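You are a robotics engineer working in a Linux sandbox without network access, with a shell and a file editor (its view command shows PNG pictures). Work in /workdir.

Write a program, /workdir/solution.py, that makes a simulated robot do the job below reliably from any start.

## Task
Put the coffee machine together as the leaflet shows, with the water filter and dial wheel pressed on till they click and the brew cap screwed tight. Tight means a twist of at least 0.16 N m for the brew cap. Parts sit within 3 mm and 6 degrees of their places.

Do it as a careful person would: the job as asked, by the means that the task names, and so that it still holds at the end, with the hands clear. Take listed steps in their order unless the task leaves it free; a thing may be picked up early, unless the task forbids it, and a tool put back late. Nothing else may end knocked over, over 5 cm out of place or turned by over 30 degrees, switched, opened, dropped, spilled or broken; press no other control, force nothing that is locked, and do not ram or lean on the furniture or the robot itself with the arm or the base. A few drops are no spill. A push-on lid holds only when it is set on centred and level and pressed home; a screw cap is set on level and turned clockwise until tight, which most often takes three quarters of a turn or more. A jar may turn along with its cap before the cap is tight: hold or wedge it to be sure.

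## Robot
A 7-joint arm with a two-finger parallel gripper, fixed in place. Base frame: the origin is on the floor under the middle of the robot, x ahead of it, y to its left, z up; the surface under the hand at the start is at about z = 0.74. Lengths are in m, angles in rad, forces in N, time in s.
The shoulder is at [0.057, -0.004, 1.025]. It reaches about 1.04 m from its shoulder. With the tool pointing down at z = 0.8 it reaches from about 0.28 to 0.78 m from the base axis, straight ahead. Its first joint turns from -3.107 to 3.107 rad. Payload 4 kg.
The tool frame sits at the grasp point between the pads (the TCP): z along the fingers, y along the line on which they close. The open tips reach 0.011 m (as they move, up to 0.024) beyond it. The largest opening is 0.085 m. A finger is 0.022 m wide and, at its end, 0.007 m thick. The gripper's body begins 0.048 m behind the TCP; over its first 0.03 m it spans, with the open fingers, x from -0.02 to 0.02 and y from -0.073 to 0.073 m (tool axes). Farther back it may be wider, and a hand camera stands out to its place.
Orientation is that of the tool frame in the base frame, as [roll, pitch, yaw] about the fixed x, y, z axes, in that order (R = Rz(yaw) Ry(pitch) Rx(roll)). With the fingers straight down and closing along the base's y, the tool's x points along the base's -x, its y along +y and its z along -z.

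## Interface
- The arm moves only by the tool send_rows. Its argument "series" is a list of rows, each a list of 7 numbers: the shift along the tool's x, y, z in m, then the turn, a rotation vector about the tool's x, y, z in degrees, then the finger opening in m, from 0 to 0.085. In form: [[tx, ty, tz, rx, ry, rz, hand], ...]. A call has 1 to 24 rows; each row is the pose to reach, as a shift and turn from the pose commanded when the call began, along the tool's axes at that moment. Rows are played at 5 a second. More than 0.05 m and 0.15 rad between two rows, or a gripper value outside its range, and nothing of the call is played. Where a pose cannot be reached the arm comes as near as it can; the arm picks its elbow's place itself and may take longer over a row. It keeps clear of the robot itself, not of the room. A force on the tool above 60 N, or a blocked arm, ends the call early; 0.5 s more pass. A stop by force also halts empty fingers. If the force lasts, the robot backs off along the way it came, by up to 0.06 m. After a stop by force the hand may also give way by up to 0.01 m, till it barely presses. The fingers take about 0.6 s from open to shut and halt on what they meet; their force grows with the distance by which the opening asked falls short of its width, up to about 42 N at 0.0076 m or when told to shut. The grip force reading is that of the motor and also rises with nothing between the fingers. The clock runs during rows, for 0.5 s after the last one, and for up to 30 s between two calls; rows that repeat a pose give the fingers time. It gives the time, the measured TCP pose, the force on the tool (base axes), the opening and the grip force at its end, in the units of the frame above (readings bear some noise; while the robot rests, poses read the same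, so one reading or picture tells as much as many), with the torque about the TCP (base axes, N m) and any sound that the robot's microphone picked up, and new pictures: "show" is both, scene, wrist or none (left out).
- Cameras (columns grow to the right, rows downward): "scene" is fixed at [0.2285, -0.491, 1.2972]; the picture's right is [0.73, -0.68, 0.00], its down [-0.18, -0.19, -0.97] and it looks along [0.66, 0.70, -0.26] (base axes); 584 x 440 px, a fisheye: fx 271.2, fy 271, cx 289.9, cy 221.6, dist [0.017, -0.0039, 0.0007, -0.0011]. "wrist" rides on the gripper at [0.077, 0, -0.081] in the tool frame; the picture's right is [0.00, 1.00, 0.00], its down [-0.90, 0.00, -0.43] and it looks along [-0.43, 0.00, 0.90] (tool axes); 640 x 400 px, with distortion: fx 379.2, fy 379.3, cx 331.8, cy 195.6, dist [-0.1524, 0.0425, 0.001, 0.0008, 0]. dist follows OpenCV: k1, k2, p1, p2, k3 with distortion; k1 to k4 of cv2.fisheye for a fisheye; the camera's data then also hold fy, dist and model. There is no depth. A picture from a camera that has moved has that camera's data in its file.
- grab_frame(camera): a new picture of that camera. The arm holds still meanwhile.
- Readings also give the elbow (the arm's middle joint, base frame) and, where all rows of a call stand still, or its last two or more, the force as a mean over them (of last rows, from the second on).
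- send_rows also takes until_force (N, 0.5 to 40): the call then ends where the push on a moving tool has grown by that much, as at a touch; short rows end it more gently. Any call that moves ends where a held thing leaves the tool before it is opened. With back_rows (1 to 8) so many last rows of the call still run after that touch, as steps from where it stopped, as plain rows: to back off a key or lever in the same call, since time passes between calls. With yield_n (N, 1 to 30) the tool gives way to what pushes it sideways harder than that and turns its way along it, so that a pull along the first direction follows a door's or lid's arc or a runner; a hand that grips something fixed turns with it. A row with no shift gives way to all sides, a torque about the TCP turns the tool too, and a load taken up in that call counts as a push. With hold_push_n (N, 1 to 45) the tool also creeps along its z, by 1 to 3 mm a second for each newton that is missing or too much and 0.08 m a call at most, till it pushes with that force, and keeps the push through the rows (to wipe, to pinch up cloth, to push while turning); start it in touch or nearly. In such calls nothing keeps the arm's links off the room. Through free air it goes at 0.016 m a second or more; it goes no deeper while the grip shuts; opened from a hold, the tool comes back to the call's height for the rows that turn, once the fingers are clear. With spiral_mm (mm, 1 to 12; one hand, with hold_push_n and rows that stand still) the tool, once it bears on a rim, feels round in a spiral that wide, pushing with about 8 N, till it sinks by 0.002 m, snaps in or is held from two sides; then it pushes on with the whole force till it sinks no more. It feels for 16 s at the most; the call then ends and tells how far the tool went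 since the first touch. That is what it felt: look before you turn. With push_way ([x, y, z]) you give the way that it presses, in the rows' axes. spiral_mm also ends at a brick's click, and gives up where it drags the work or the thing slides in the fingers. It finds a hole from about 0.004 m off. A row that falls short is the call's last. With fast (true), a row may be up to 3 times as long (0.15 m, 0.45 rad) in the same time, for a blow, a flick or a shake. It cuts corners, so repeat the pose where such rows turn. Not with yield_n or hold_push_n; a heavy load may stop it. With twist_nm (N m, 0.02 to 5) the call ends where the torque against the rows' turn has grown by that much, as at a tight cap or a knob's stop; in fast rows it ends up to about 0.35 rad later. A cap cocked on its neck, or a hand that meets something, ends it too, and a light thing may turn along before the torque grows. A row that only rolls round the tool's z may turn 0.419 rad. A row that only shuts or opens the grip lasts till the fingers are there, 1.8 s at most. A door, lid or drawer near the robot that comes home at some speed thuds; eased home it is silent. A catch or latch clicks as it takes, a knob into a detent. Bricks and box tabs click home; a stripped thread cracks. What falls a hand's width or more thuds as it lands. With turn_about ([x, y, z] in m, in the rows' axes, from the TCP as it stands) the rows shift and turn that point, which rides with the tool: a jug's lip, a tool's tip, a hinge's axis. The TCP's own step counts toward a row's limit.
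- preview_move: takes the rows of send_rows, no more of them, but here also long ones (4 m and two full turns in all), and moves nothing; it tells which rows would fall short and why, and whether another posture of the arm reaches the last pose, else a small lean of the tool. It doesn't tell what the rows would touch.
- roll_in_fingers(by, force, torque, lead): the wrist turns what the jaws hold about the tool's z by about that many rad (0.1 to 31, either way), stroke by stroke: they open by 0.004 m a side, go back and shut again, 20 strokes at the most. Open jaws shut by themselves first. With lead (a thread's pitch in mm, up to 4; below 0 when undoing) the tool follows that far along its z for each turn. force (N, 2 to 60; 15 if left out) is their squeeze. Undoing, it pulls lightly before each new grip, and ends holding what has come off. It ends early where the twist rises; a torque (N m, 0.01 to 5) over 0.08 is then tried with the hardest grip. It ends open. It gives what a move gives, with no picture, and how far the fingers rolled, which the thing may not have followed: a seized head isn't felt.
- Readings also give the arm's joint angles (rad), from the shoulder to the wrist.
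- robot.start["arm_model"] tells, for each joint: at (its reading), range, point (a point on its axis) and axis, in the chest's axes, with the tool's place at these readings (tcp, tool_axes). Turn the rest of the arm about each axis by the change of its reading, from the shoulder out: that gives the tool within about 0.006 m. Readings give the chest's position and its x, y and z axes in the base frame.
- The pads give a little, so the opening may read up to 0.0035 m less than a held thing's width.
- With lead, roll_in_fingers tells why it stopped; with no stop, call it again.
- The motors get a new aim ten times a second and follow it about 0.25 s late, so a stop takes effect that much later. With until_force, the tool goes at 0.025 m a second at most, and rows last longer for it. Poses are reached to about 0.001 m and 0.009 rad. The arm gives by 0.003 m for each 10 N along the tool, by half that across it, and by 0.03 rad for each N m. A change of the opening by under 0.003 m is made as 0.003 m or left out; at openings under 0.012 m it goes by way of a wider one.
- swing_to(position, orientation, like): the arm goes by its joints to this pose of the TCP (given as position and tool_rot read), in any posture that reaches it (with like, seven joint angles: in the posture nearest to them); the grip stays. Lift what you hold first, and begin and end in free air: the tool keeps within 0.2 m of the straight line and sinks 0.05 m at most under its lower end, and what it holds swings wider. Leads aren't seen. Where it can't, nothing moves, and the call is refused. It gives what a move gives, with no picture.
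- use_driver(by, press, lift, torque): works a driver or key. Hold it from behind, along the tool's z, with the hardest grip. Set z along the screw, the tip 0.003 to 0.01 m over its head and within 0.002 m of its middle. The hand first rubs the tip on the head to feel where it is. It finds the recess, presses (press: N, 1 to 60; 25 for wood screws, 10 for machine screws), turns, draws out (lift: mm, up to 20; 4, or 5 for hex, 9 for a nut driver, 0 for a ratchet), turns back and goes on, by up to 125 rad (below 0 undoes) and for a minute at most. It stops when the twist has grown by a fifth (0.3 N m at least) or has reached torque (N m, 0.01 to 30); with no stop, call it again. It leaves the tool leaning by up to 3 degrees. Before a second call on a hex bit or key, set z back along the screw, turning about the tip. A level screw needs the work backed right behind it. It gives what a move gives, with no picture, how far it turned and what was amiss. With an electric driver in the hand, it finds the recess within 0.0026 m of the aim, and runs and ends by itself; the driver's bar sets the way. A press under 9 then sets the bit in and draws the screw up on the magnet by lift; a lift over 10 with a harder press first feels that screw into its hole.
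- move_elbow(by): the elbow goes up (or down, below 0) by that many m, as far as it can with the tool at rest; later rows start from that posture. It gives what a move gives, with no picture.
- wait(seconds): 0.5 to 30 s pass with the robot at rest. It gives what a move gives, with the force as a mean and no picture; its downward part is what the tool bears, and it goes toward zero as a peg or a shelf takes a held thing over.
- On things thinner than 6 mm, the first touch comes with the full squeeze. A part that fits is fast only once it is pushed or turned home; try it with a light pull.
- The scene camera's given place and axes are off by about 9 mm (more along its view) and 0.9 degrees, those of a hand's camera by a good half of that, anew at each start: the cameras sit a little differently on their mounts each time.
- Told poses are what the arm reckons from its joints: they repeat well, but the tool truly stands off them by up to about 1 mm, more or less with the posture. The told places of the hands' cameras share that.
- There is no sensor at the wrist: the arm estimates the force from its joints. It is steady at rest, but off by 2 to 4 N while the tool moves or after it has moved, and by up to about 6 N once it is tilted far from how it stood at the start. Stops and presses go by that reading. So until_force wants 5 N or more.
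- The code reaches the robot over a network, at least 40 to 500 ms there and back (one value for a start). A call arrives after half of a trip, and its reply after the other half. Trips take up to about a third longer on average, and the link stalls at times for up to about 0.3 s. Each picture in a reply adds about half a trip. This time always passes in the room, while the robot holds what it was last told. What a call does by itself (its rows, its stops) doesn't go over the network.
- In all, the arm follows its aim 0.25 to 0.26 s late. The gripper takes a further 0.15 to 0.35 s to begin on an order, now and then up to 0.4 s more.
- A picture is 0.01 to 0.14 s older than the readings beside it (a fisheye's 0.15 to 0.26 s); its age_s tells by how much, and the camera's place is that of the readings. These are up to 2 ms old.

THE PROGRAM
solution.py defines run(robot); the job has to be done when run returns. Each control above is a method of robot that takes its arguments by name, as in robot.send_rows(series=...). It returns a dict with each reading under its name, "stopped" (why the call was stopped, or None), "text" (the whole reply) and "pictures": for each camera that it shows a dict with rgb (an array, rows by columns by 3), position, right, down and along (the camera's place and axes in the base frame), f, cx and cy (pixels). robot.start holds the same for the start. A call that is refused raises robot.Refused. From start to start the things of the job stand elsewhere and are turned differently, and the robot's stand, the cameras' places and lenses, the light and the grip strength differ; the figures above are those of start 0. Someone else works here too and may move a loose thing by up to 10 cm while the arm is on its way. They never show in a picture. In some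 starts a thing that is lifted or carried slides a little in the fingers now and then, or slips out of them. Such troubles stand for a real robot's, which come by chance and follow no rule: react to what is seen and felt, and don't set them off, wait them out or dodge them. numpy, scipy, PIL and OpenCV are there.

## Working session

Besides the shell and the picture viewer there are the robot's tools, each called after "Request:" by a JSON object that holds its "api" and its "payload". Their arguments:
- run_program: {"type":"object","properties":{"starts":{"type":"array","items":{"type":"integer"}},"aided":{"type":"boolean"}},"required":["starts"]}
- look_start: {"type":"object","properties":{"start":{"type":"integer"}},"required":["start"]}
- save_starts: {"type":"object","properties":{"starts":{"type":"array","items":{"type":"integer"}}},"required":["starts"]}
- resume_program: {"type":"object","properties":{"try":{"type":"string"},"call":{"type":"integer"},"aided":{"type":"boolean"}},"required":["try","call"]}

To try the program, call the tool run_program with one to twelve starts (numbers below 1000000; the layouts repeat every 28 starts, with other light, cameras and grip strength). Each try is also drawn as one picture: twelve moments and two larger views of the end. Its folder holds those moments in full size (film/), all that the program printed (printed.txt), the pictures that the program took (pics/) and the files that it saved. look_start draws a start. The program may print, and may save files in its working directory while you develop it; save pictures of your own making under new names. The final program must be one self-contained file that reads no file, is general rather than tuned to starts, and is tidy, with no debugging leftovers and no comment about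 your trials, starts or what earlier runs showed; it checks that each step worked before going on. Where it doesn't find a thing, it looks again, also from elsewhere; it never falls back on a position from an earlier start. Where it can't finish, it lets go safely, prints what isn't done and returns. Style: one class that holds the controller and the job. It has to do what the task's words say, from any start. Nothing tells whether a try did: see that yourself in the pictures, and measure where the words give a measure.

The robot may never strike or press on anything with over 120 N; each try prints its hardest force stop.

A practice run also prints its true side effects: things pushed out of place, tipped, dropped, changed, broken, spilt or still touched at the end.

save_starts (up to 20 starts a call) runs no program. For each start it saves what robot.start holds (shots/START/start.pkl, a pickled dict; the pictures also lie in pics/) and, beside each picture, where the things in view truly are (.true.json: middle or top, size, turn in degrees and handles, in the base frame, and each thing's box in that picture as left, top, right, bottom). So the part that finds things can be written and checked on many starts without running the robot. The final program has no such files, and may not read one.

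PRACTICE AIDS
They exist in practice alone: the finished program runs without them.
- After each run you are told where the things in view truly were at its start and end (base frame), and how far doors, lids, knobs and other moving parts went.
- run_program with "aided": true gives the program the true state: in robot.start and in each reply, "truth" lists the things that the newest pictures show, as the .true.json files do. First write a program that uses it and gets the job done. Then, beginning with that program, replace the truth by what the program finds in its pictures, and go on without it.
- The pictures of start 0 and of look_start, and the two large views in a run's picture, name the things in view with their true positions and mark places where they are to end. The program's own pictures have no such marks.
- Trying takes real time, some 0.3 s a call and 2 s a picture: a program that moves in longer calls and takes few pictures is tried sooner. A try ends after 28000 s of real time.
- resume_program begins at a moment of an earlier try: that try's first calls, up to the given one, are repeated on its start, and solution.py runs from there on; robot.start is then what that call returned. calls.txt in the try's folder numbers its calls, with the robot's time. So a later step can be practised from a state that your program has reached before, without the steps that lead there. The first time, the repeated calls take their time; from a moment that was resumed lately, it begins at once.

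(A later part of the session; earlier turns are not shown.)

View /workdir/a.png

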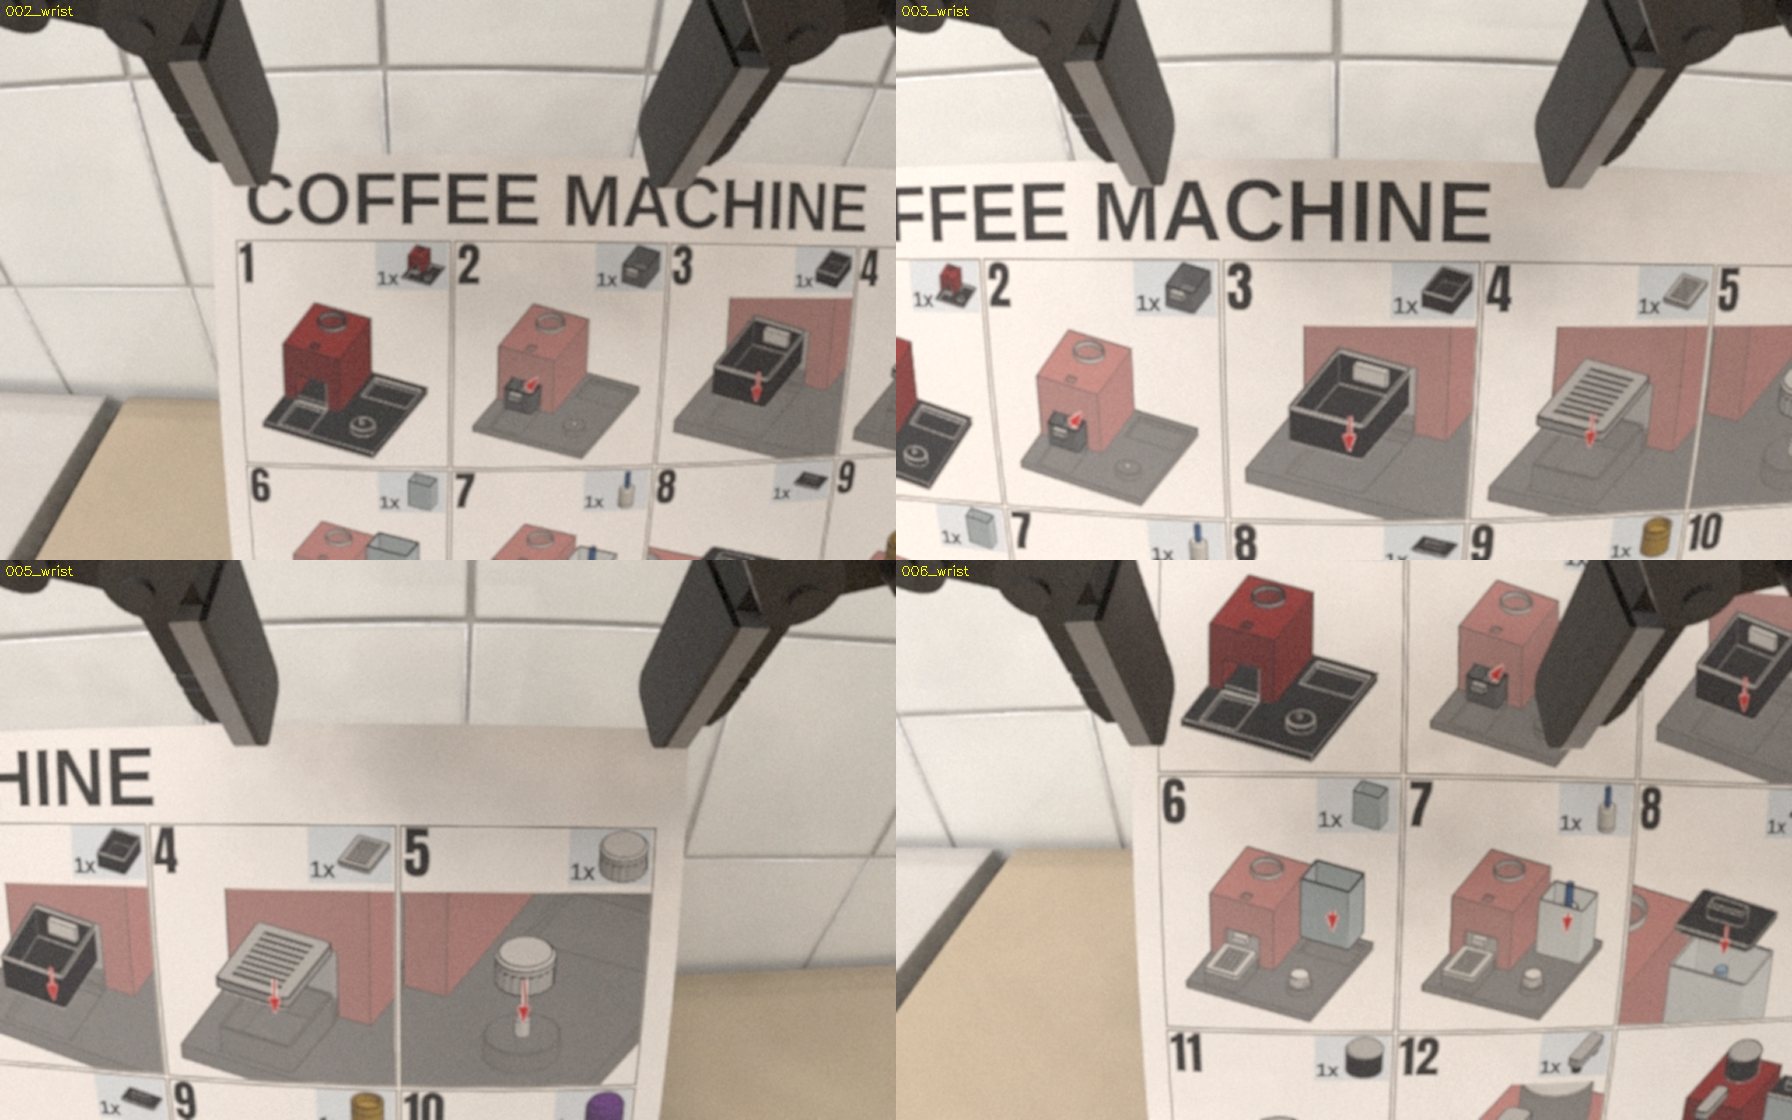

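View /workdir/b.png

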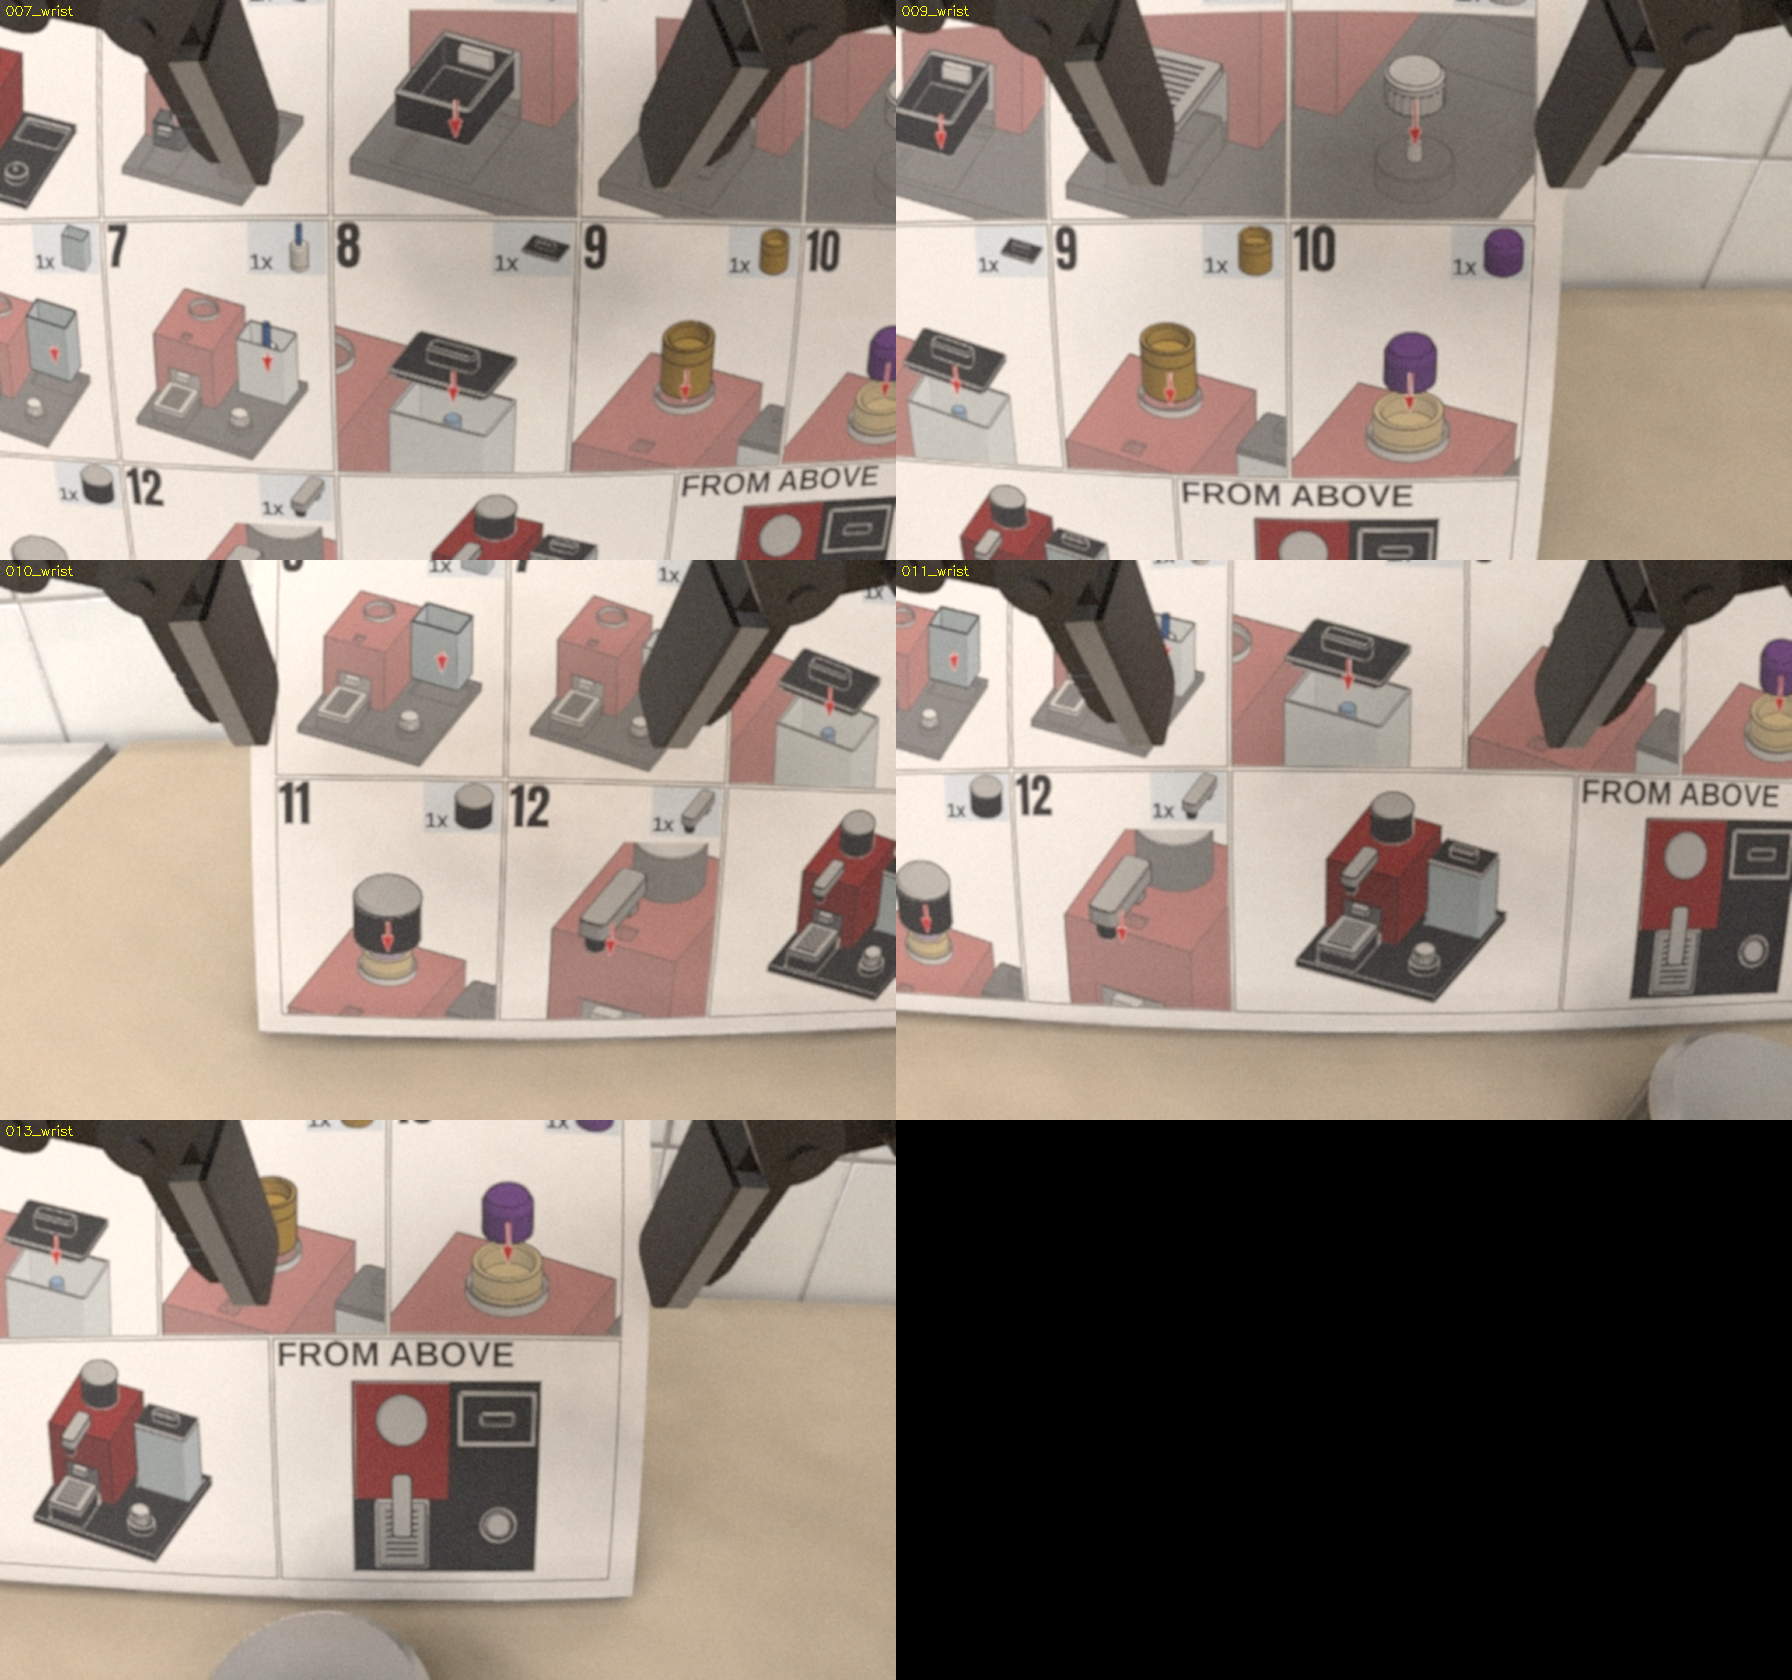

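```bash
cd /workdir; cat > dev.py <<'E'
import numpy as np, pickle, cv2, json
from scipy.spatial.transform import Rotation as Rot
def rv(v): return cv2.Rodrigues(np.asarray(v,float))[0]
def Rz(a): return rv([0,0,a])
def T(R,p):
    M=np.eye(4); M[:3,:3]=R; M[:3,3]=p; return M
def log(R): return Rot.from_matrix(R).as_rotvec()
def down(yaw,tilt=0):
    """tool down, its x (camera side) toward yaw; tilt about tool y"""
    return Rz(yaw)@np.diag([1,-1,-1.])@rv([0,tilt,0])
class Kin:
    def __init__(s,st):
        m=st['arm_model']; s.at=np.array(m['at']); s.rng=np.array(m['range'])
        C=np.array(st['chest axes']).T; c=np.array(st['chest position'])
        s.pt=np.array(m['point'])@C.T+c; s.ax=np.array(m['axis'])@C.T; s.ax/=np.linalg.norm(s.ax,axis=1)[:,None]
        s.T0=T(Rot.from_euler('xyz',st['tool_rot']).as_matrix(),st['position'])
    def fk(s,q):
        R=np.eye(3);t=np.zeros(3);P=[];A=[]
        for p,a,d in zip(s.pt,s.ax,q-s.at):
            P.append(R@p+t);A.append(R@a); Q=rv(a*d); t=R@(p-Q@p)+t; R=R@Q
        return T(R,t)@s.T0,np.array(P),np.array(A)
    def ik(s,M,q0,it=60):
        q=np.array(q0,float); lo,hi=s.rng[:,0]+.03,s.rng[:,1]-.03; lo[3]=0.15
        lo[6]=-9;hi[6]=9
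        for i in range(it):
            F,P,A=s.fk(q); e=np.r_[M[:3,3]-F[:3,3],0.3*log(M[:3,:3]@F[:3,:3].T)]
            J=np.vstack([np.cross(A,F[:3,3]-P).T,0.3*A.T]); Ji=J.T@np.linalg.inv(J@J.T+1e-4*np.eye(6))
            z=np.zeros(7); z[2]=-0.3*q[2]*(i<it-15)
            dq=Ji@e+z-Ji@(J@z); dq*=min(1,.4/np.abs(dq).max()); q=np.clip(q+dq,lo,hi)
        q[6]=(q[6]+np.pi)%(2*np.pi)-np.pi
        return q,np.linalg.norm(e)
    def solve(s,M):
        w=M[:3,3]-0.31*M[:3,2]-s.pt[1]
        return s.ik(M,[np.arctan2(w[1],w[0]),.7,0,1.3,0,1.1,0])
CAMP=np.array([0.077,0,-0.081]); CAMR=np.column_stack([[0,1,0],[-.9026,0,-.4305],[-.4305,0,.9026]])
class Dev:
    def __init__(s,robot):
        s.rb=robot; s.r=robot.start; s.cmd=s.pose(); s.w=0.085; s.shots=[]; s.truth={}
        s.kin=Kin(robot.start) if 'arm_model' in robot.start else Kin(pickle.load(open('/workdir/shots/0/start.pkl','rb')))
        s.upd(s.r)
    def upd(s,r):
        s.r=r
        for t in r.get('truth',[]) or []: s.truth[t['name']]=t
    def pose(s,r=None):
        r=r or s.r; return T(Rot.from_euler('xyz',r['tool_rot']).as_matrix(),r['position'])
    def move(s,M,w=None,step=.04,rstep=.13,hold=1,**kw):
        if w is not None: s.w=w
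        while True:
            D=np.linalg.inv(s.cmd)@M; d=D[:3,3]; v=log(D[:3,:3])
            n=int(max(1,np.ceil(np.linalg.norm(d)/step),np.ceil(np.linalg.norm(v)/rstep))); m=min(n,24-hold)
            ks=list(range(1,m+1))+[m]*(hold if m==n else 0)
            rows=[[float(x) for x in (*(d*k/n),*np.degrees(v*k/n),s.w)] for k in ks]
            s.upd(s.rb.send_rows(series=rows,**kw))
            s.cmd=s.cmd@T(rv(v*m/n),d*m/n)
            if s.r['stopped']: s.cmd=s.pose(); print('STOP',s.r['stopped']); return s.r
            if m==n: return s.r
    def swing(s,M,q=None):
        if q is None: q,e=s.kin.solve(M)
        s.upd(s.rb.swing_to(position=[float(x) for x in M[:3,3]],orientation=[float(x) for x in Rot.from_matrix(M[:3,:3]).as_euler('xyz')],like=[float(x) for x in np.clip(q,-3.05,3.05)]))
        s.cmd=M.copy(); return s.r
    def shot(s,tag,cam='wrist'):
        r=s.rb.grab_frame(camera=cam); s.upd({**s.r,**r})
        s.shots.append(dict(tag=tag,tool=s.pose(),pic=r['pictures'][cam],truth=r.get('truth'),width=s.r.get('width')))
        return r
    def save(s): pickle.dump(s.shots,open('shots.pkl','wb'))
    def campose(s,target,yaw,elev,dist):
        """camera at azimuth yaw from target, elev = angle from the vertical"""
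        R=down(yaw,-(elev-np.radians(25.5))); a=R@CAMR[:,2]
        return T(R,np.array(target)-a*dist-R@CAMP)
E
cat > reach.py <<'E'
from dev import *
st=pickle.load(open('shots/0/start.pkl','rb')); K=Kin(st)
print(K.fk(np.zeros(7)))
for s in range(28):
    th={}
    for c in ('scene','wrist'):
        for t in json.load(open(f'shots/{s}/pics/000_{c}.true.json'))['things']: th[t['name']]=t
    m=th['coffee machine']; R=Rz(np.radians(m['yaw'])); o=[]
    for n,p in dict(well=(-.055,.07,.93),tank=(.055,.075,.87),cup=(-.055,-.07,.77),dial=(.055,-.06,.78)).items():
        w=R@np.array(p)+[*m['centre'][:2],0]; o.append('%s %.2f'%(n,np.hypot(w[0]-.06,w[1])))
    az=np.degrees(np.arctan2(m['centre'][1],m['centre'][0]-.06))
    print(s,'front rel. to radial %4d'%((m['yaw']-90-az+180)%360-180),*o,[(n,round(float(np.hypot(t['centre'][0]-.06,t['centre'][1])),2)) for n,t in th.items() if n!='leaflet' and not .3<np.hypot(t['centre'][0]-.06,t['centre'][1])<.69])
for z in (.75,.8,.85,.9,.95,1.0,1.05,1.1):
    ok=[r for r in np.arange(.1,.9,.01) if K.solve(T(down(0),[.06+r,0,z]))[1]<1e-3]; print(z,min(ok),max(ok))
for s in range(28):
    im=pickle.load(open(f'shots/{s}/start.pkl','rb'))['pictures']['wrist']; g=cv2.cvtColor(im['rgb'],cv2.COLOR_RGB2GRAY).astype(float)
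    gx=np.hypot(cv2.Sobel(g,6,1,0),cv2.Sobel(g,6,0,1)); gb=cv2.GaussianBlur(g,(0,0),2); gy=np.hypot(cv2.Sobel(gb,6,1,0),cv2.Sobel(gb,6,0,1))
    print(s,'med',np.median(g),'sharp %.2f'%(np.percentile(gx,99.5)/np.percentile(gy,99.5)),'noise %.2f'%np.median(np.abs(g-gb)),im['f'],im['cx'],im['cy'],im['dist'],im['rgb'].shape)
E
python3 reach.py
```

```text
(array([[-9.99999629e-01, -7.31236824e-04,  4.54742526e-04,
         6.01109672e-02],
       [ 7.30991977e-04, -9.99999588e-01, -5.38363663e-04,
         1.26259284e-03],
       [ 4.55136010e-04, -5.38031051e-04,  9.99999752e-01,
         2.06923588e+00],
       [ 0.00000000e+00,  0.00000000e+00,  0.00000000e+00,
         1.00000000e+00]]), array([[ 6.01000000e-02, -1.12000000e-04,  8.96300000e-01],
       [ 6.01310892e-02, -5.47194726e-03,  1.02470000e+00],
       [ 6.01387370e-02, -1.18514477e-02,  1.23505207e+00],
       [ 6.01026068e-02, -5.47944032e-03,  1.44545391e+00],
       [ 6.01592337e-02,  9.09120948e-04,  1.65394378e+00],
       [ 6.01348940e-02,  1.08803720e-03,  1.75983527e+00],
       [ 6.01427644e-02,  1.25593805e-03,  1.92733543e+00]]), array([[ 0.00000000e+00,  0.00000000e+00,  1.00000000e+00],
       [ 2.11196041e-04,  9.99999978e-01,  0.00000000e+00],
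       [-6.36049642e-05, -8.32711797e-06, -9.99999998e-01],
       [ 1.66171453e-04,  9.99999985e-01,  3.94882207e-05],
       [-1.58375024e-04,  6.75732289e-05, -9.99999985e-01],
       [ 2.30343108e-04,  9.99999973e-01,  3.40554320e-05],
       [-1.53837628e-04,  2.97710669e-05, -9.99999988e-01]]))
0 front rel. to radial -152 well 0.41 tank 0.46 cup 0.28 dial 0.35 [('coffee capsule', 0.3)]
1 front rel. to radial -162 well 0.51 tank 0.55 cup 0.38 dial 0.42 [('tank lid', 0.75), ('water filter', 0.7)]
2 front rel. to radial -168 well 0.47 tank 0.50 cup 0.33 dial 0.37 [('coffee spout', 0.27)]
3 front rel. to radial  172 well 0.57 tank 0.57 cup 0.44 dial 0.43 [('coffee capsule', 0.73)]
4 front rel. to radial  -93 well 0.51 tank 0.62 cup 0.50 dial 0.61 [('drip cup', 0.7), ('drip grid', 0.76), ('water tank', 0.79)]
5 front rel. to radial -167 well 0.46 tank 0.48 cup 0.32 dial 0.36 []
6 front rel. to radial  -96 well 0.61 tank 0.72 cup 0.60 dial 0.71 []
7 front rel. to radial -174 well 0.59 tank 0.61 cup 0.45 dial 0.47 [('brew chamber', 0.75), ('brew cap', 0.81)]
8 front rel. to radial  -96 well 0.45 tank 0.56 cup 0.44 dial 0.55 [('water tank', 0.24), ('brew chamber', 0.73)]
9 front rel. to radial  166 well 0.56 tank 0.54 cup 0.43 dial 0.41 []
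10 front rel. to radial  175 well 0.56 tank 0.56 cup 0.42 dial 0.42 [('capsule bin', 0.7), ('water tank', 0.69), ('brew chamber', 0.76), ('coffee capsule', 0.72), ('coffee spout', 0.69)]
11 front rel. to radial  176 well 0.44 tank 0.44 cup 0.30 dial 0.30 [('drip cup', 0.28), ('brew chamber', 0.71), ('coffee capsule', 0.2)]
12 front rel. to radial   83 well 0.61 tank 0.50 cup 0.62 dial 0.51 [('drip cup', 0.71), ('tank lid', 0.77), ('brew chamber', 0.76)]
13 front rel. to radial    4 well 0.40 tank 0.39 cup 0.54 dial 0.52 [('brew chamber', 0.75), ('coffee spout', 0.77)]
14 front rel. to radial -169 well 0.49 tank 0.52 cup 0.35 dial 0.39 [('tank lid', 0.75), ('water filter', 0.7)]
15 front rel. to radial  172 well 0.62 tank 0.61 cup 0.48 dial 0.48 [('water tank', 0.82), ('tank lid', 0.72), ('brew chamber', 0.72)]
16 front rel. to radial   92 well 0.51 tank 0.40 cup 0.50 dial 0.39 [('coffee spout', 0.29)]
17 front rel. to radial -162 well 0.47 tank 0.51 cup 0.33 dial 0.38 [('water filter', 0.71)]
18 front rel. to radial  178 well 0.58 tank 0.59 cup 0.45 dial 0.45 [('water tank', 0.78), ('brew chamber', 0.7), ('coffee spout', 0.77)]
19 front rel. to radial -170 well 0.55 tank 0.57 cup 0.41 dial 0.44 [('drip grid', 0.72), ('brew cap', 0.77)]
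20 front rel. to radial  165 well 0.51 tank 0.49 cup 0.38 dial 0.35 [('dial wheel', 0.25)]
21 front rel. to radial  178 well 0.46 tank 0.46 cup 0.32 dial 0.33 [('capsule bin', 0.21), ('dial wheel', 0.71)]
22 front rel. to radial -174 well 0.46 tank 0.47 cup 0.32 dial 0.34 [('water tank', 0.7), ('coffee capsule', 0.26)]
23 front rel. to radial  -89 well 0.33 tank 0.44 cup 0.33 dial 0.44 [('drip grid', 0.71)]
24 front rel. to radial  -83 well 0.39 tank 0.50 cup 0.41 dial 0.51 [('dial wheel', 0.28)]
25 front rel. to radial  105 well 0.71 tank 0.60 cup 0.67 dial 0.57 [('water tank', 0.78), ('tank lid', 0.78), ('brew chamber', 0.72)]
26 front rel. to radial -178 well 0.62 tank 0.63 cup 0.48 dial 0.50 [('drip cup', 0.7), ('coffee capsule', 0.74), ('water filter', 0.72), ('dial wheel', 0.72)]
27 front rel. to radial  163 well 0.57 tank 0.55 cup 0.44 dial 0.42 []
0.75 0.24999999999999992 0.7299999999999996
0.8 0.23999999999999994 0.7199999999999996
0.85 0.21999999999999995 0.7199999999999996
0.9 0.17999999999999997 0.6999999999999996
0.95 0.1 0.6899999999999997
1.0 0.1 0.6699999999999997
1.05 0.1 0.6499999999999997
1.1 0.1 0.6199999999999998
0 med 101.0 sharp 1.85 noise 1.12 379.2 331.8 195.6 [-0.1524  0.0425  0.001   0.0008  0.    ] (400, 640, 3)
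1 med 105.0 sharp 2.26 noise 0.67 379.2 331.8 195.6 [-0.1524  0.0425  0.001   0.0008  0.    ] (400, 640, 3)
2 med 111.0 sharp 2.19 noise 0.78 379.2 331.8 195.6 [-0.1524  0.0425  0.001   0.0008  0.    ] (400, 640, 3)
3 med 131.0 sharp 2.19 noise 0.58 379.2 331.8 195.6 [-0.1524  0.0425  0.001   0.0008  0.    ] (400, 640, 3)
4 med 103.0 sharp 2.49 noise 0.97 379.2 331.8 195.6 [-0.1524  0.0425  0.001   0.0008  0.    ] (400, 640, 3)
5 med 135.0 sharp 3.15 noise 2.01 379.2 331.8 195.6 [-0.1524  0.0425  0.001   0.0008  0.    ] (400, 640, 3)
6 med 110.0 sharp 2.00 noise 1.14 379.2 331.8 195.6 [-0.1524  0.0425  0.001   0.0008  0.    ] (400, 640, 3)
7 med 117.0 sharp 2.34 noise 0.66 379.2 331.8 195.6 [-0.1524  0.0425  0.001   0.0008  0.    ] (400, 640, 3)
8 med 140.0 sharp 1.82 noise 0.72 379.2 331.8 195.6 [-0.1524  0.0425  0.001   0.0008  0.    ] (400, 640, 3)
9 med 149.0 sharp 2.29 noise 1.37 379.2 331.8 195.6 [-0.1524  0.0425  0.001   0.0008  0.    ] (400, 640, 3)
10 med 129.0 sharp 2.52 noise 1.52 379.2 331.8 195.6 [-0.1524  0.0425  0.001   0.0008  0.    ] (400, 640, 3)
11 med 108.0 sharp 1.91 noise 1.02 379.2 331.8 195.6 [-0.1524  0.0425  0.001   0.0008  0.    ] (400, 640, 3)
12 med 117.0 sharp 2.08 noise 0.67 379.2 331.8 195.6 [-0.1524  0.0425  0.001   0.0008  0.    ] (400, 640, 3)
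13 med 106.0 sharp 1.87 noise 1.31 379.2 331.8 195.6 [-0.1524  0.0425  0.001   0.0008  0.    ] (400, 640, 3)
14 med 132.0 sharp 2.24 noise 1.49 379.2 331.8 195.6 [-0.1524  0.0425  0.001   0.0008  0.    ] (400, 640, 3)
15 med 110.0 sharp 2.20 noise 1.31 379.2 331.8 195.6 [-0.1524  0.0425  0.001   0.0008  0.    ] (400, 640, 3)
16 med 125.0 sharp 3.03 noise 1.29 379.2 331.8 195.6 [-0.1524  0.0425  0.001   0.0008  0.    ] (400, 640, 3)
17 med 144.0 sharp 2.52 noise 1.03 379.2 331.8 195.6 [-0.1524  0.0425  0.001   0.0008  0.    ] (400, 640, 3)
18 med 90.0 sharp 2.32 noise 1.59 379.2 331.8 195.6 [-0.1524  0.0425  0.001   0.0008  0.    ] (400, 640, 3)
19 med 100.0 sharp 2.62 noise 1.71 379.2 331.8 195.6 [-0.1524  0.0425  0.001   0.0008  0.    ] (400, 640, 3)
20 med 135.0 sharp 2.15 noise 0.93 379.2 331.8 195.6 [-0.1524  0.0425  0.001   0.0008  0.    ] (400, 640, 3)
21 med 135.0 sharp 1.95 noise 1.33 379.2 331.8 195.6 [-0.1524  0.0425  0.001   0.0008  0.    ] (400, 640, 3)
22 med 101.0 sharp 2.58 noise 1.49 379.2 331.8 195.6 [-0.1524  0.0425  0.001   0.0008  0.    ] (400, 640, 3)
23 med 102.0 sharp 1.99 noise 0.54 379.2 331.8 195.6 [-0.1524  0.0425  0.001   0.0008  0.    ] (400, 640, 3)
24 med 94.0 sharp 2.02 noise 1.67 379.2 331.8 195.6 [-0.1524  0.0425  0.001   0.0008  0.    ] (400, 640, 3)
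25 med 119.0 sharp 1.99 noise 1.78 379.2 331.8 195.6 [-0.1524  0.0425  0.001   0.0008  0.    ] (400, 640, 3)
26 med 111.0 sharp 2.37 noise 1.70 379.2 331.8 195.6 [-0.1524  0.0425  0.001   0.0008  0.    ] (400, 640, 3)
27 med 117.0 sharp 2.34 noise 0.82 379.2 331.8 195.6 [-0.1524  0.0425  0.001   0.0008  0.    ] (400, 640, 3)
```

```bash
cd /workdir; cat > solution.py <<'E'
import sys; sys.path.insert(0,'/workdir')
from dev import *
def run(robot):
    d=Dev(robot)
    def goto(M):
        q,e=d.kin.solve(M)
        if e>2e-3 or abs(q[6])>3.0: print('skip',e,q.round(2)); return False
        up=d.cmd.copy(); up[2,3]=max(up[2,3],1.0); d.move(up,hold=0)
        H=M.copy(); H[2,3]=max(H[2,3],1.0)
        try: d.swing(H)
        except robot.Refused as ex: print('refused',ex); return False
        d.move(M,hold=2)
        p=d.pose(); r=d.shot('x'); d.shots.pop(); p2=d.pose()
        return True
    def goto(M):
        q,e=d.kin.solve(M)
        if e>2e-3 or abs(q[6])>3.0: print('skip',e,q.round(2)); return False
        up=d.cmd.copy(); up[2,3]=max(up[2,3],1.0); d.move(up,hold=0)
        H=M.copy(); H[2,3]=max(H[2,3],1.0)
        try: d.swing(H)
        except robot.Refused as ex: print('refused',ex); return False
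        d.move(M,hold=2)
        print('err',((d.pose()[:3,3]-M[:3,3])*1000).round(1),np.degrees(log(M[:3,:3].T@d.pose()[:3,:3])).round(2),d.r['force'],d.r['joint angles'])
        return True
    m=d.truth['coffee machine']; R=Rz(np.radians(m['yaw'])); c=np.array([*m['centre'][:2],0.74]); ya=np.radians(m['yaw'])
    V=[((0,0,.05),a,el,.36) for a in (-90,0,90,180) for el in (5,40)]
    V+=[((-.055,-.04,.03),-90,60,.24),((-.055,-.06,.02),-60,40,.2),((-.055,-.06,.02),-120,40,.2),((.055,-.06,.02),-90,30,.17),((.055,-.06,.02),0,55,.2),((.055,.075,.01),0,30,.22),((.055,.075,.01),45,30,.22),((-.055,.04,.135),-90,10,.19),((-.055,.04,.135),0,45,.19),((-.055,.04,.135),90,25,.19)]
    for p,a,el,dist in V:
        if goto(d.campose(c+R@np.array(p),ya+np.radians(a),np.radians(el),dist)): d.shot('coffee machine')
    for n,t in list(d.truth.items()):
        if n in('coffee machine','leaflet'): continue
        c=np.array(t['centre']); ya=np.radians(t['yaw'])
        for a,el in ((0,5),(45,40),(135,40),(225,40),(315,40),(0,62),(90,62),(180,62),(270,62)):
            M=d.campose(c+[0,0,t['size'][2]/4*(t['tilt']==0)],ya+np.radians(a),np.radians(el),.17 if n!='water tank' else .2)
            pts=np.array([[x,y,z] for x in(-.04,0,.05,.11) for y in (-.08,0,.08) for z in (0.02,-.05,-.12,-.2) if not (z>0 and x!=0)])@M[:3,:3].T+M[:3,3]
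            bad=False
            for o in d.truth.values():
                if o is t: continue
                l=(pts-o['centre'])@Rz(np.radians(o['yaw']))
                if (np.abs(l)<np.array(o['size'])/2+.025).all(1).any(): bad=True
            if not bad and goto(M): d.shot(n)
    d.save()
E
```

```text
(no output)
```

Request:
{"api": "run_program", "payload": {"starts": [16,5], "aided": true}}

```text
start 16: the program ran to its end; ended at 472 s after 194 calls; force stops 0; side effects: none; picture: runs/005_start16/film.png
truly, at the start (base frame, m): coffee machine middle [0.506, 0.031, 0.811], turned -174.0 degrees; capsule bin middle [0.374, 0.218, 0.762], turned 107.0 degrees; drip cup middle [0.445, 0.32, 0.756], turned 77.0 degrees; drip grid middle [0.41, 0.45, 0.747], turned 152.0 degrees; water tank middle [0.52, -0.175, 0.797], turned -48.0 degrees; tank lid middle [0.435, -0.321, 0.752], turned -150.0 degrees; brew chamber middle [0.558, 0.253, 0.764], turned 97.0 degrees; coffee capsule middle [0.36, 0.304, 0.755], turned -78.0 degrees; coffee spout middle [0.327, -0.103, 0.756], turned 143.0 degrees; water filter middle [0.701, -0.206, 0.758], turned -140.0 degrees; brew cap middle [0.573, 0.363, 0.766], turned 179.0 degrees; leaflet middle [0.813, 0.391, 0.873], turned -92.0 degrees
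truly, at the end (base frame, m): coffee machine middle [0.506, 0.031, 0.811], turned -174.0 degrees; drip cup middle [0.445, 0.32, 0.756], turned 77.0 degrees; drip grid middle [0.41, 0.45, 0.747], turned 152.0 degrees; water tank middle [0.52, -0.175, 0.797], turned -48.0 degrees; tank lid middle [0.435, -0.321, 0.752], turned -150.0 degrees; brew chamber middle [0.485, 0.193, 0.764], turned 97.0 degrees; water filter middle [0.701, -0.206, 0.758], turned -140.0 degrees; brew cap middle [0.573, 0.363, 0.766], turned 179.0 degrees; dial wheel middle [0.633, -0.311, 0.749], turned -135.0 degrees
 0.4 -0.   0.4] [-0.05 -0.11 -0.12] [2.8, 0.5, -0.9] [-0.55, 0.651, 0.028, 1.379, -0.25, 1.25, -0.953]
skip 0.10220785651355534 [-0.53  1.38 -0.03  0.15 -0.21  2.01 -0.43]
err [ 0.   0.3 -0.2] [-0.14 -0.11 -0.07] [3.1, 1.5, -2.3] [-0.897, 0.567, 0.005, 1.831, -0.808, 0.974, -0.958]
err [ 0.5 -0.5  0.1] [-0.17 -0.1   0.21] [0.0, -0.1, -0.5] [-0.469, 0.826, 0.01, 1.415, 0.323, 1.122, -2.316]
err [ 0.   0.5 -0.1] [-0.05  0.   -0.09] [1.2, -0.8, -0.9] [-0.86, 0.775, 0.009, 1.471, -0.246, 1.056, -0.826]
err [-0.2 -0.4 -0.2] [-0.02  0.   -0.21] [1.2, -1.7, -1.0] [-0.644, 0.85, -0.003, 1.306, 0.103, 1.223, 0.337]
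err [-0.6  0.1 -0.1] [ 0.06  0.12 -0.12] [1.0, -0.7, 0.3] [-0.834, 0.564, -0.038, 1.937, -0.255, 0.436, -2.377]
err [-0.2  0.6 -0.2] [ 0.02  0.   -0.09] [2.7, -0.7, -1.5] [-1.229, 0.771, -0.077, 1.777, -0.801, 0.862, -0.831]
refused it found no way there; nothing moved
err [-0.  -0.1 -0.1] [-0.27 -0.11  0.19] [1.1, -1.3, -1.2] [0.653, 0.721, 0.045, 1.517, 0.284, 0.85, 1.672]
err [-0.5 -0.3 -0.2] [ 0.21 -0.05 -0.02] [1.0, -2.0, -0.8] [1.038, 0.745, 0.037, 1.581, 0.255, 1.089, -2.519]
err [-0.2 -0.4  0. ] [ 0.02 -0.11 -0.29] [0.7, 0.3, -1.0] [0.801, 0.73, -0.038, 1.557, 0.073, 1.108, 0.126]
err [ 0.  -0.1 -0.6] [0.06 0.   0.09] [1.7, 0.6, -1.3] [1.016, 0.564, 0.014, 1.915, 0.384, 0.703, 1.26]
err [ 0.2 -0.1 -0.3] [ 0.14 -0.05 -0.26] [1.4, 1.4, -1.1] [0.707, 0.443, -0.035, 2.176, -0.171, 0.278, -2.721]
err [ 0.4 -0.  -0.3] [0.1  0.23 0.01] [0.0, -1.1, -1.0] [1.108, 0.939, -0.016, 1.325, 0.387, 1.417, 0.492]
skip 0.032726588400393386 [-0.6   0.26 -0.01  2.5  -0.85  0.22 -1.59]
skip 0.3085672004758908 [ 0.21  0.11 -0.13  2.5   2.07  0.62  0.1 ]
err [ 0.2  0.2 -0.3] [0.03 0.12 0.16] [4.3, 0.2, -0.5] [-1.171, 0.581, -0.049, 2.3, -0.812, 0.768, -0.354]
err [0.3 0.  0. ] [ 0.04  0.18 -0.2 ] [3.9, -0.4, 0.4] [0.661, 0.742, 0.127, 1.461, -0.206, 0.707, -2.808]
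err [ 0.  -0.1 -0.4] [-0.08  0.12 -0.18] [0.5, 0.4, 0.0] [0.757, 0.92, -0.003, 1.077, 0.279, 1.157, 1.466]
err [-0.1  0.  -0. ] [ 0.03 -0.17 -0.09] [1.1, -1.6, -1.1] [1.045, 0.73, 0.215, 1.782, 1.012, 0.428, 1.318]
skip 0.22944390801128803 [0.79 1.7  0.27 0.15 0.24 2.01 0.97]
refused it found no way there; nothing moved
refused it found no way there; nothing moved
skip 0.10812131411804585 [-0.44  1.46  0.08  0.15  0.04  1.99  0.47]
err [ 0.3  0.  -0.2] [ 0.1   0.12 -0.15] [4.1, -1.0, -0.2] [-0.864, 1.044, -0.033, 1.112, -0.681, 1.131, -1.164]
skip 0.418930949360255 [-0.59  1.95  0.08  0.15 -0.31  2.01 -0.56]

start 5: the program ran to its end; ended at 541 s after 226 calls; force stops 0; side effects: none; picture: runs/005_start5/film.png
truly, at the start (base frame, m): coffee machine middle [0.447, -0.087, 0.811], turned -90.0 degrees; capsule bin middle [0.313, 0.179, 0.762], turned 59.0 degrees; drip cup middle [0.443, 0.098, 0.756], turned 27.0 degrees; drip grid middle [0.387, 0.352, 0.747], turned 93.0 degrees; water tank middle [0.343, -0.296, 0.797], turned 41.0 degrees; tank lid middle [0.416, -0.477, 0.752], turned -117.0 degrees; brew chamber middle [0.441, 0.223, 0.764], turned -179.0 degrees; coffee capsule middle [0.571, 0.259, 0.755], turned -133.0 degrees; coffee spout middle [0.587, -0.357, 0.756], turned -68.0 degrees; water filter middle [0.557, -0.261, 0.758], turned 44.0 degrees; brew cap middle [0.586, 0.159, 0.766], turned -22.0 degrees; dial wheel middle [0.307, -0.383, 0.749], turned -29.0 degrees
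truly, at the end (base frame, m): coffee machine middle [0.447, -0.087, 0.811], turned -90.0 degrees; capsule bin middle [0.313, 0.179, 0.762], turned 59.0 degrees; drip cup middle [0.443, 0.098, 0.756], turned 27.0 degrees; drip grid middle [0.387, 0.352, 0.747], turned 93.0 degrees; water tank middle [0.343, -0.296, 0.797], turned 41.0 degrees; tank lid middle [0.416, -0.477, 0.752], turned -117.0 degrees; brew chamber middle [0.441, 0.223, 0.764], turned -179.0 degrees; coffee spout middle [0.587, -0.357, 0.756], turned -68.0 degrees; water filter middle [0.557, -0.261, 0.758], turned 44.0 degrees; dial wheel middle [0.307, -0.383, 0.749], turned -29.0 degrees
  0.7] [-0.16  0.12  0.18] [0.7, -0.6, 0.8] [-0.792, 0.963, 0.002, 1.052, 0.237, 1.246, 1.016]
err [-0.3  0.3  0.5] [-0.03  0.18  0.22] [0.5, 0.2, 2.5] [-0.869, 0.719, 0.01, 1.59, 0.15, 0.606, 2.642]
err [ 0.  -0.2  0.7] [0.02 0.   0.2 ] [0.5, -0.9, 0.5] [-1.094, 0.838, -0.019, 1.332, -0.291, 0.946, -1.58]
refused it found no way there; nothing moved
skip 0.25477996148039894 [-0.86  1.77  0.22  0.15  0.04  2.01  0.46]
err [-0.2 -0.  -0.6] [ 0.01  0.01 -0.28] [1.1, 0.1, 1.5] [0.405, 0.82, -0.007, 1.361, -0.134, 1.295, 2.812]
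err [-0.3 -0.2  0.5] [0.09 0.23 0.01] [1.0, -0.8, 1.0] [0.449, 0.433, -0.012, 2.107, -0.213, 0.372, -2.608]
err [ 0.3 -0.1 -0.2] [-0.05  0.12 -0.11] [-1.2, -0.3, 0.3] [0.333, 0.63, -0.01, 1.707, -0.272, 0.935, -0.932]
err [-0.5  0.1  0. ] [0.22 0.12 0.05] [0.4, -0.3, 1.3] [0.567, 0.73, -0.007, 1.496, 0.065, 1.162, 0.195]
err [-0.5 -0.4  0. ] [-0.1   0.   -0.02] [-0.6, 1.1, 1.6] [0.764, 0.546, 0.04, 1.881, 0.353, 0.724, 1.379]
err [ 0.  -0.4 -0.5] [ 0.02  0.   -0.01] [-0.4, 1.1, 1.0] [0.92, 0.508, -0.031, 2.424, 1.929, 0.55, 0.342]
err [-0.   0.4  0.1] [-0.16  0.12  0.06] [1.3, -1.2, 1.7] [0.86, 0.925, -0.017, 1.306, 0.419, 1.433, 0.545]
err [-0.  -0.4  0. ] [0.01 0.   0.12] [0.3, 0.0, 0.7] [0.312, 0.77, 0.002, 1.466, -0.323, 0.862, -1.644]
err [0.2 0.1 0. ] [-0.08 -0.11 -0.18] [0.1, 0.1, 1.3] [0.595, 0.932, -0.017, 1.11, 0.241, 1.248, 0.908]
err [0.1 0.3 0.1] [ 0.03 -0.11 -0.09] [-1.0, 0.5, 1.5] [0.88, 0.866, 0.019, 1.506, 0.784, 0.974, 1.002]
err [ 0.2  0.3 -0.2] [ 0.17  0.07 -0.21] [0.2, -0.6, 2.9] [-0.391, 0.764, 0.101, 1.531, 0.297, 0.597, -0.953]
skip 0.02735867562167459 [-0.57  1.38  0.02  0.15  0.03  1.92  0.18]
err [-0.  -0.3 -0.8] [ 0.11 -0.11  0.06] [-0.1, -0.7, 0.7] [-0.585, 0.778, 0.08, 1.443, -0.18, 0.681, -2.784]
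err [ 0.2 -0.1  0.2] [ 0.09  0.12 -0.01] [-0.6, 0.6, 0.4] [-0.733, 1.038, 0.005, 0.866, -0.251, 1.326, -1.166]
skip 0.36284523660228274 [-0.74  1.88  0.03  0.15 -0.43  2.01 -0.88]
err [-0.6  0.2 -0. ] [ 0.17 -0.22  0.11] [-0.4, -0.4, 1.1] [0.531, 0.607, 0.072, 1.805, 0.449, 0.538, -1.225]
err [-0.6 -0.1  0.3] [-0.05  0.12  0.18] [-0.3, 0.3, 2.0] [0.45, 0.757, -0.014, 1.424, 0.311, 0.998, 1.335]
err [ 0.1  0.2 -0.2] [ 0.02  0.06 -0.02] [0.0, 0.2, 2.0] [0.784, 0.635, 0.192, 2.009, 1.239, 0.447, 0.979]
err [ 0.2 -0.3  0.3] [-0.08 -0.11  0.03] [-0.8, 1.4, 0.0] [-1.054, 0.792, -0.009, 1.45, -0.059, 1.147, -0.213]
err [0.4 0.4 0.3] [ 0.03  0.   -0.09] [-1.1, 0.7, 0.5] [-1.318, 0.977, 0.04, 1.267, -0.445, 1.421, -0.541]
```

```bash
cd /workdir; cat > view.py <<'E'
import sys,pickle,cv2,numpy as np
from dev import *
def load(run): return pickle.load(open(f'runs/{run}/shots.pkl','rb'))
def tone(im,g=.6):
    im=im.astype(np.float32)/255; im=im/np.percentile(im,99.7); return (np.clip(im,0,1)**g*255).astype(np.uint8)
def mont(T,cols,out):
    T=list(T)+[np.zeros_like(T[0])]*(-len(T)%cols)
    cv2.imwrite(out,np.vstack([np.hstack(T[i*cols:i*cols+cols]) for i in range(len(T)//cols)]))
if __name__=='__main__':
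    out,tag,crop,sc,cols=sys.argv[1],sys.argv[2].split(','),int(sys.argv[3]),float(sys.argv[4]),int(sys.argv[5]); T=[]
    for run in sys.argv[6:]:
        for i,s in enumerate(load(run)):
            if any(t in s['tag'] for t in tag):
                im=tone(s['pic']['rgb'][...,::-1])
                if crop: im=im[200-crop:200+crop,330-crop:330+crop]
                im=cv2.resize(im[::-1,::-1],None,fx=sc,fy=sc,interpolation=cv2.INTER_CUBIC); cv2.putText(im,f'{run[4:]}:{i}',(5,15),0,.5,(0,255,255)); T.append(im)
    mont(T,cols,out); print(len(T))
E
python3 view.py a.png machine 0 0.9 3 005_start16
```

```text
15
```

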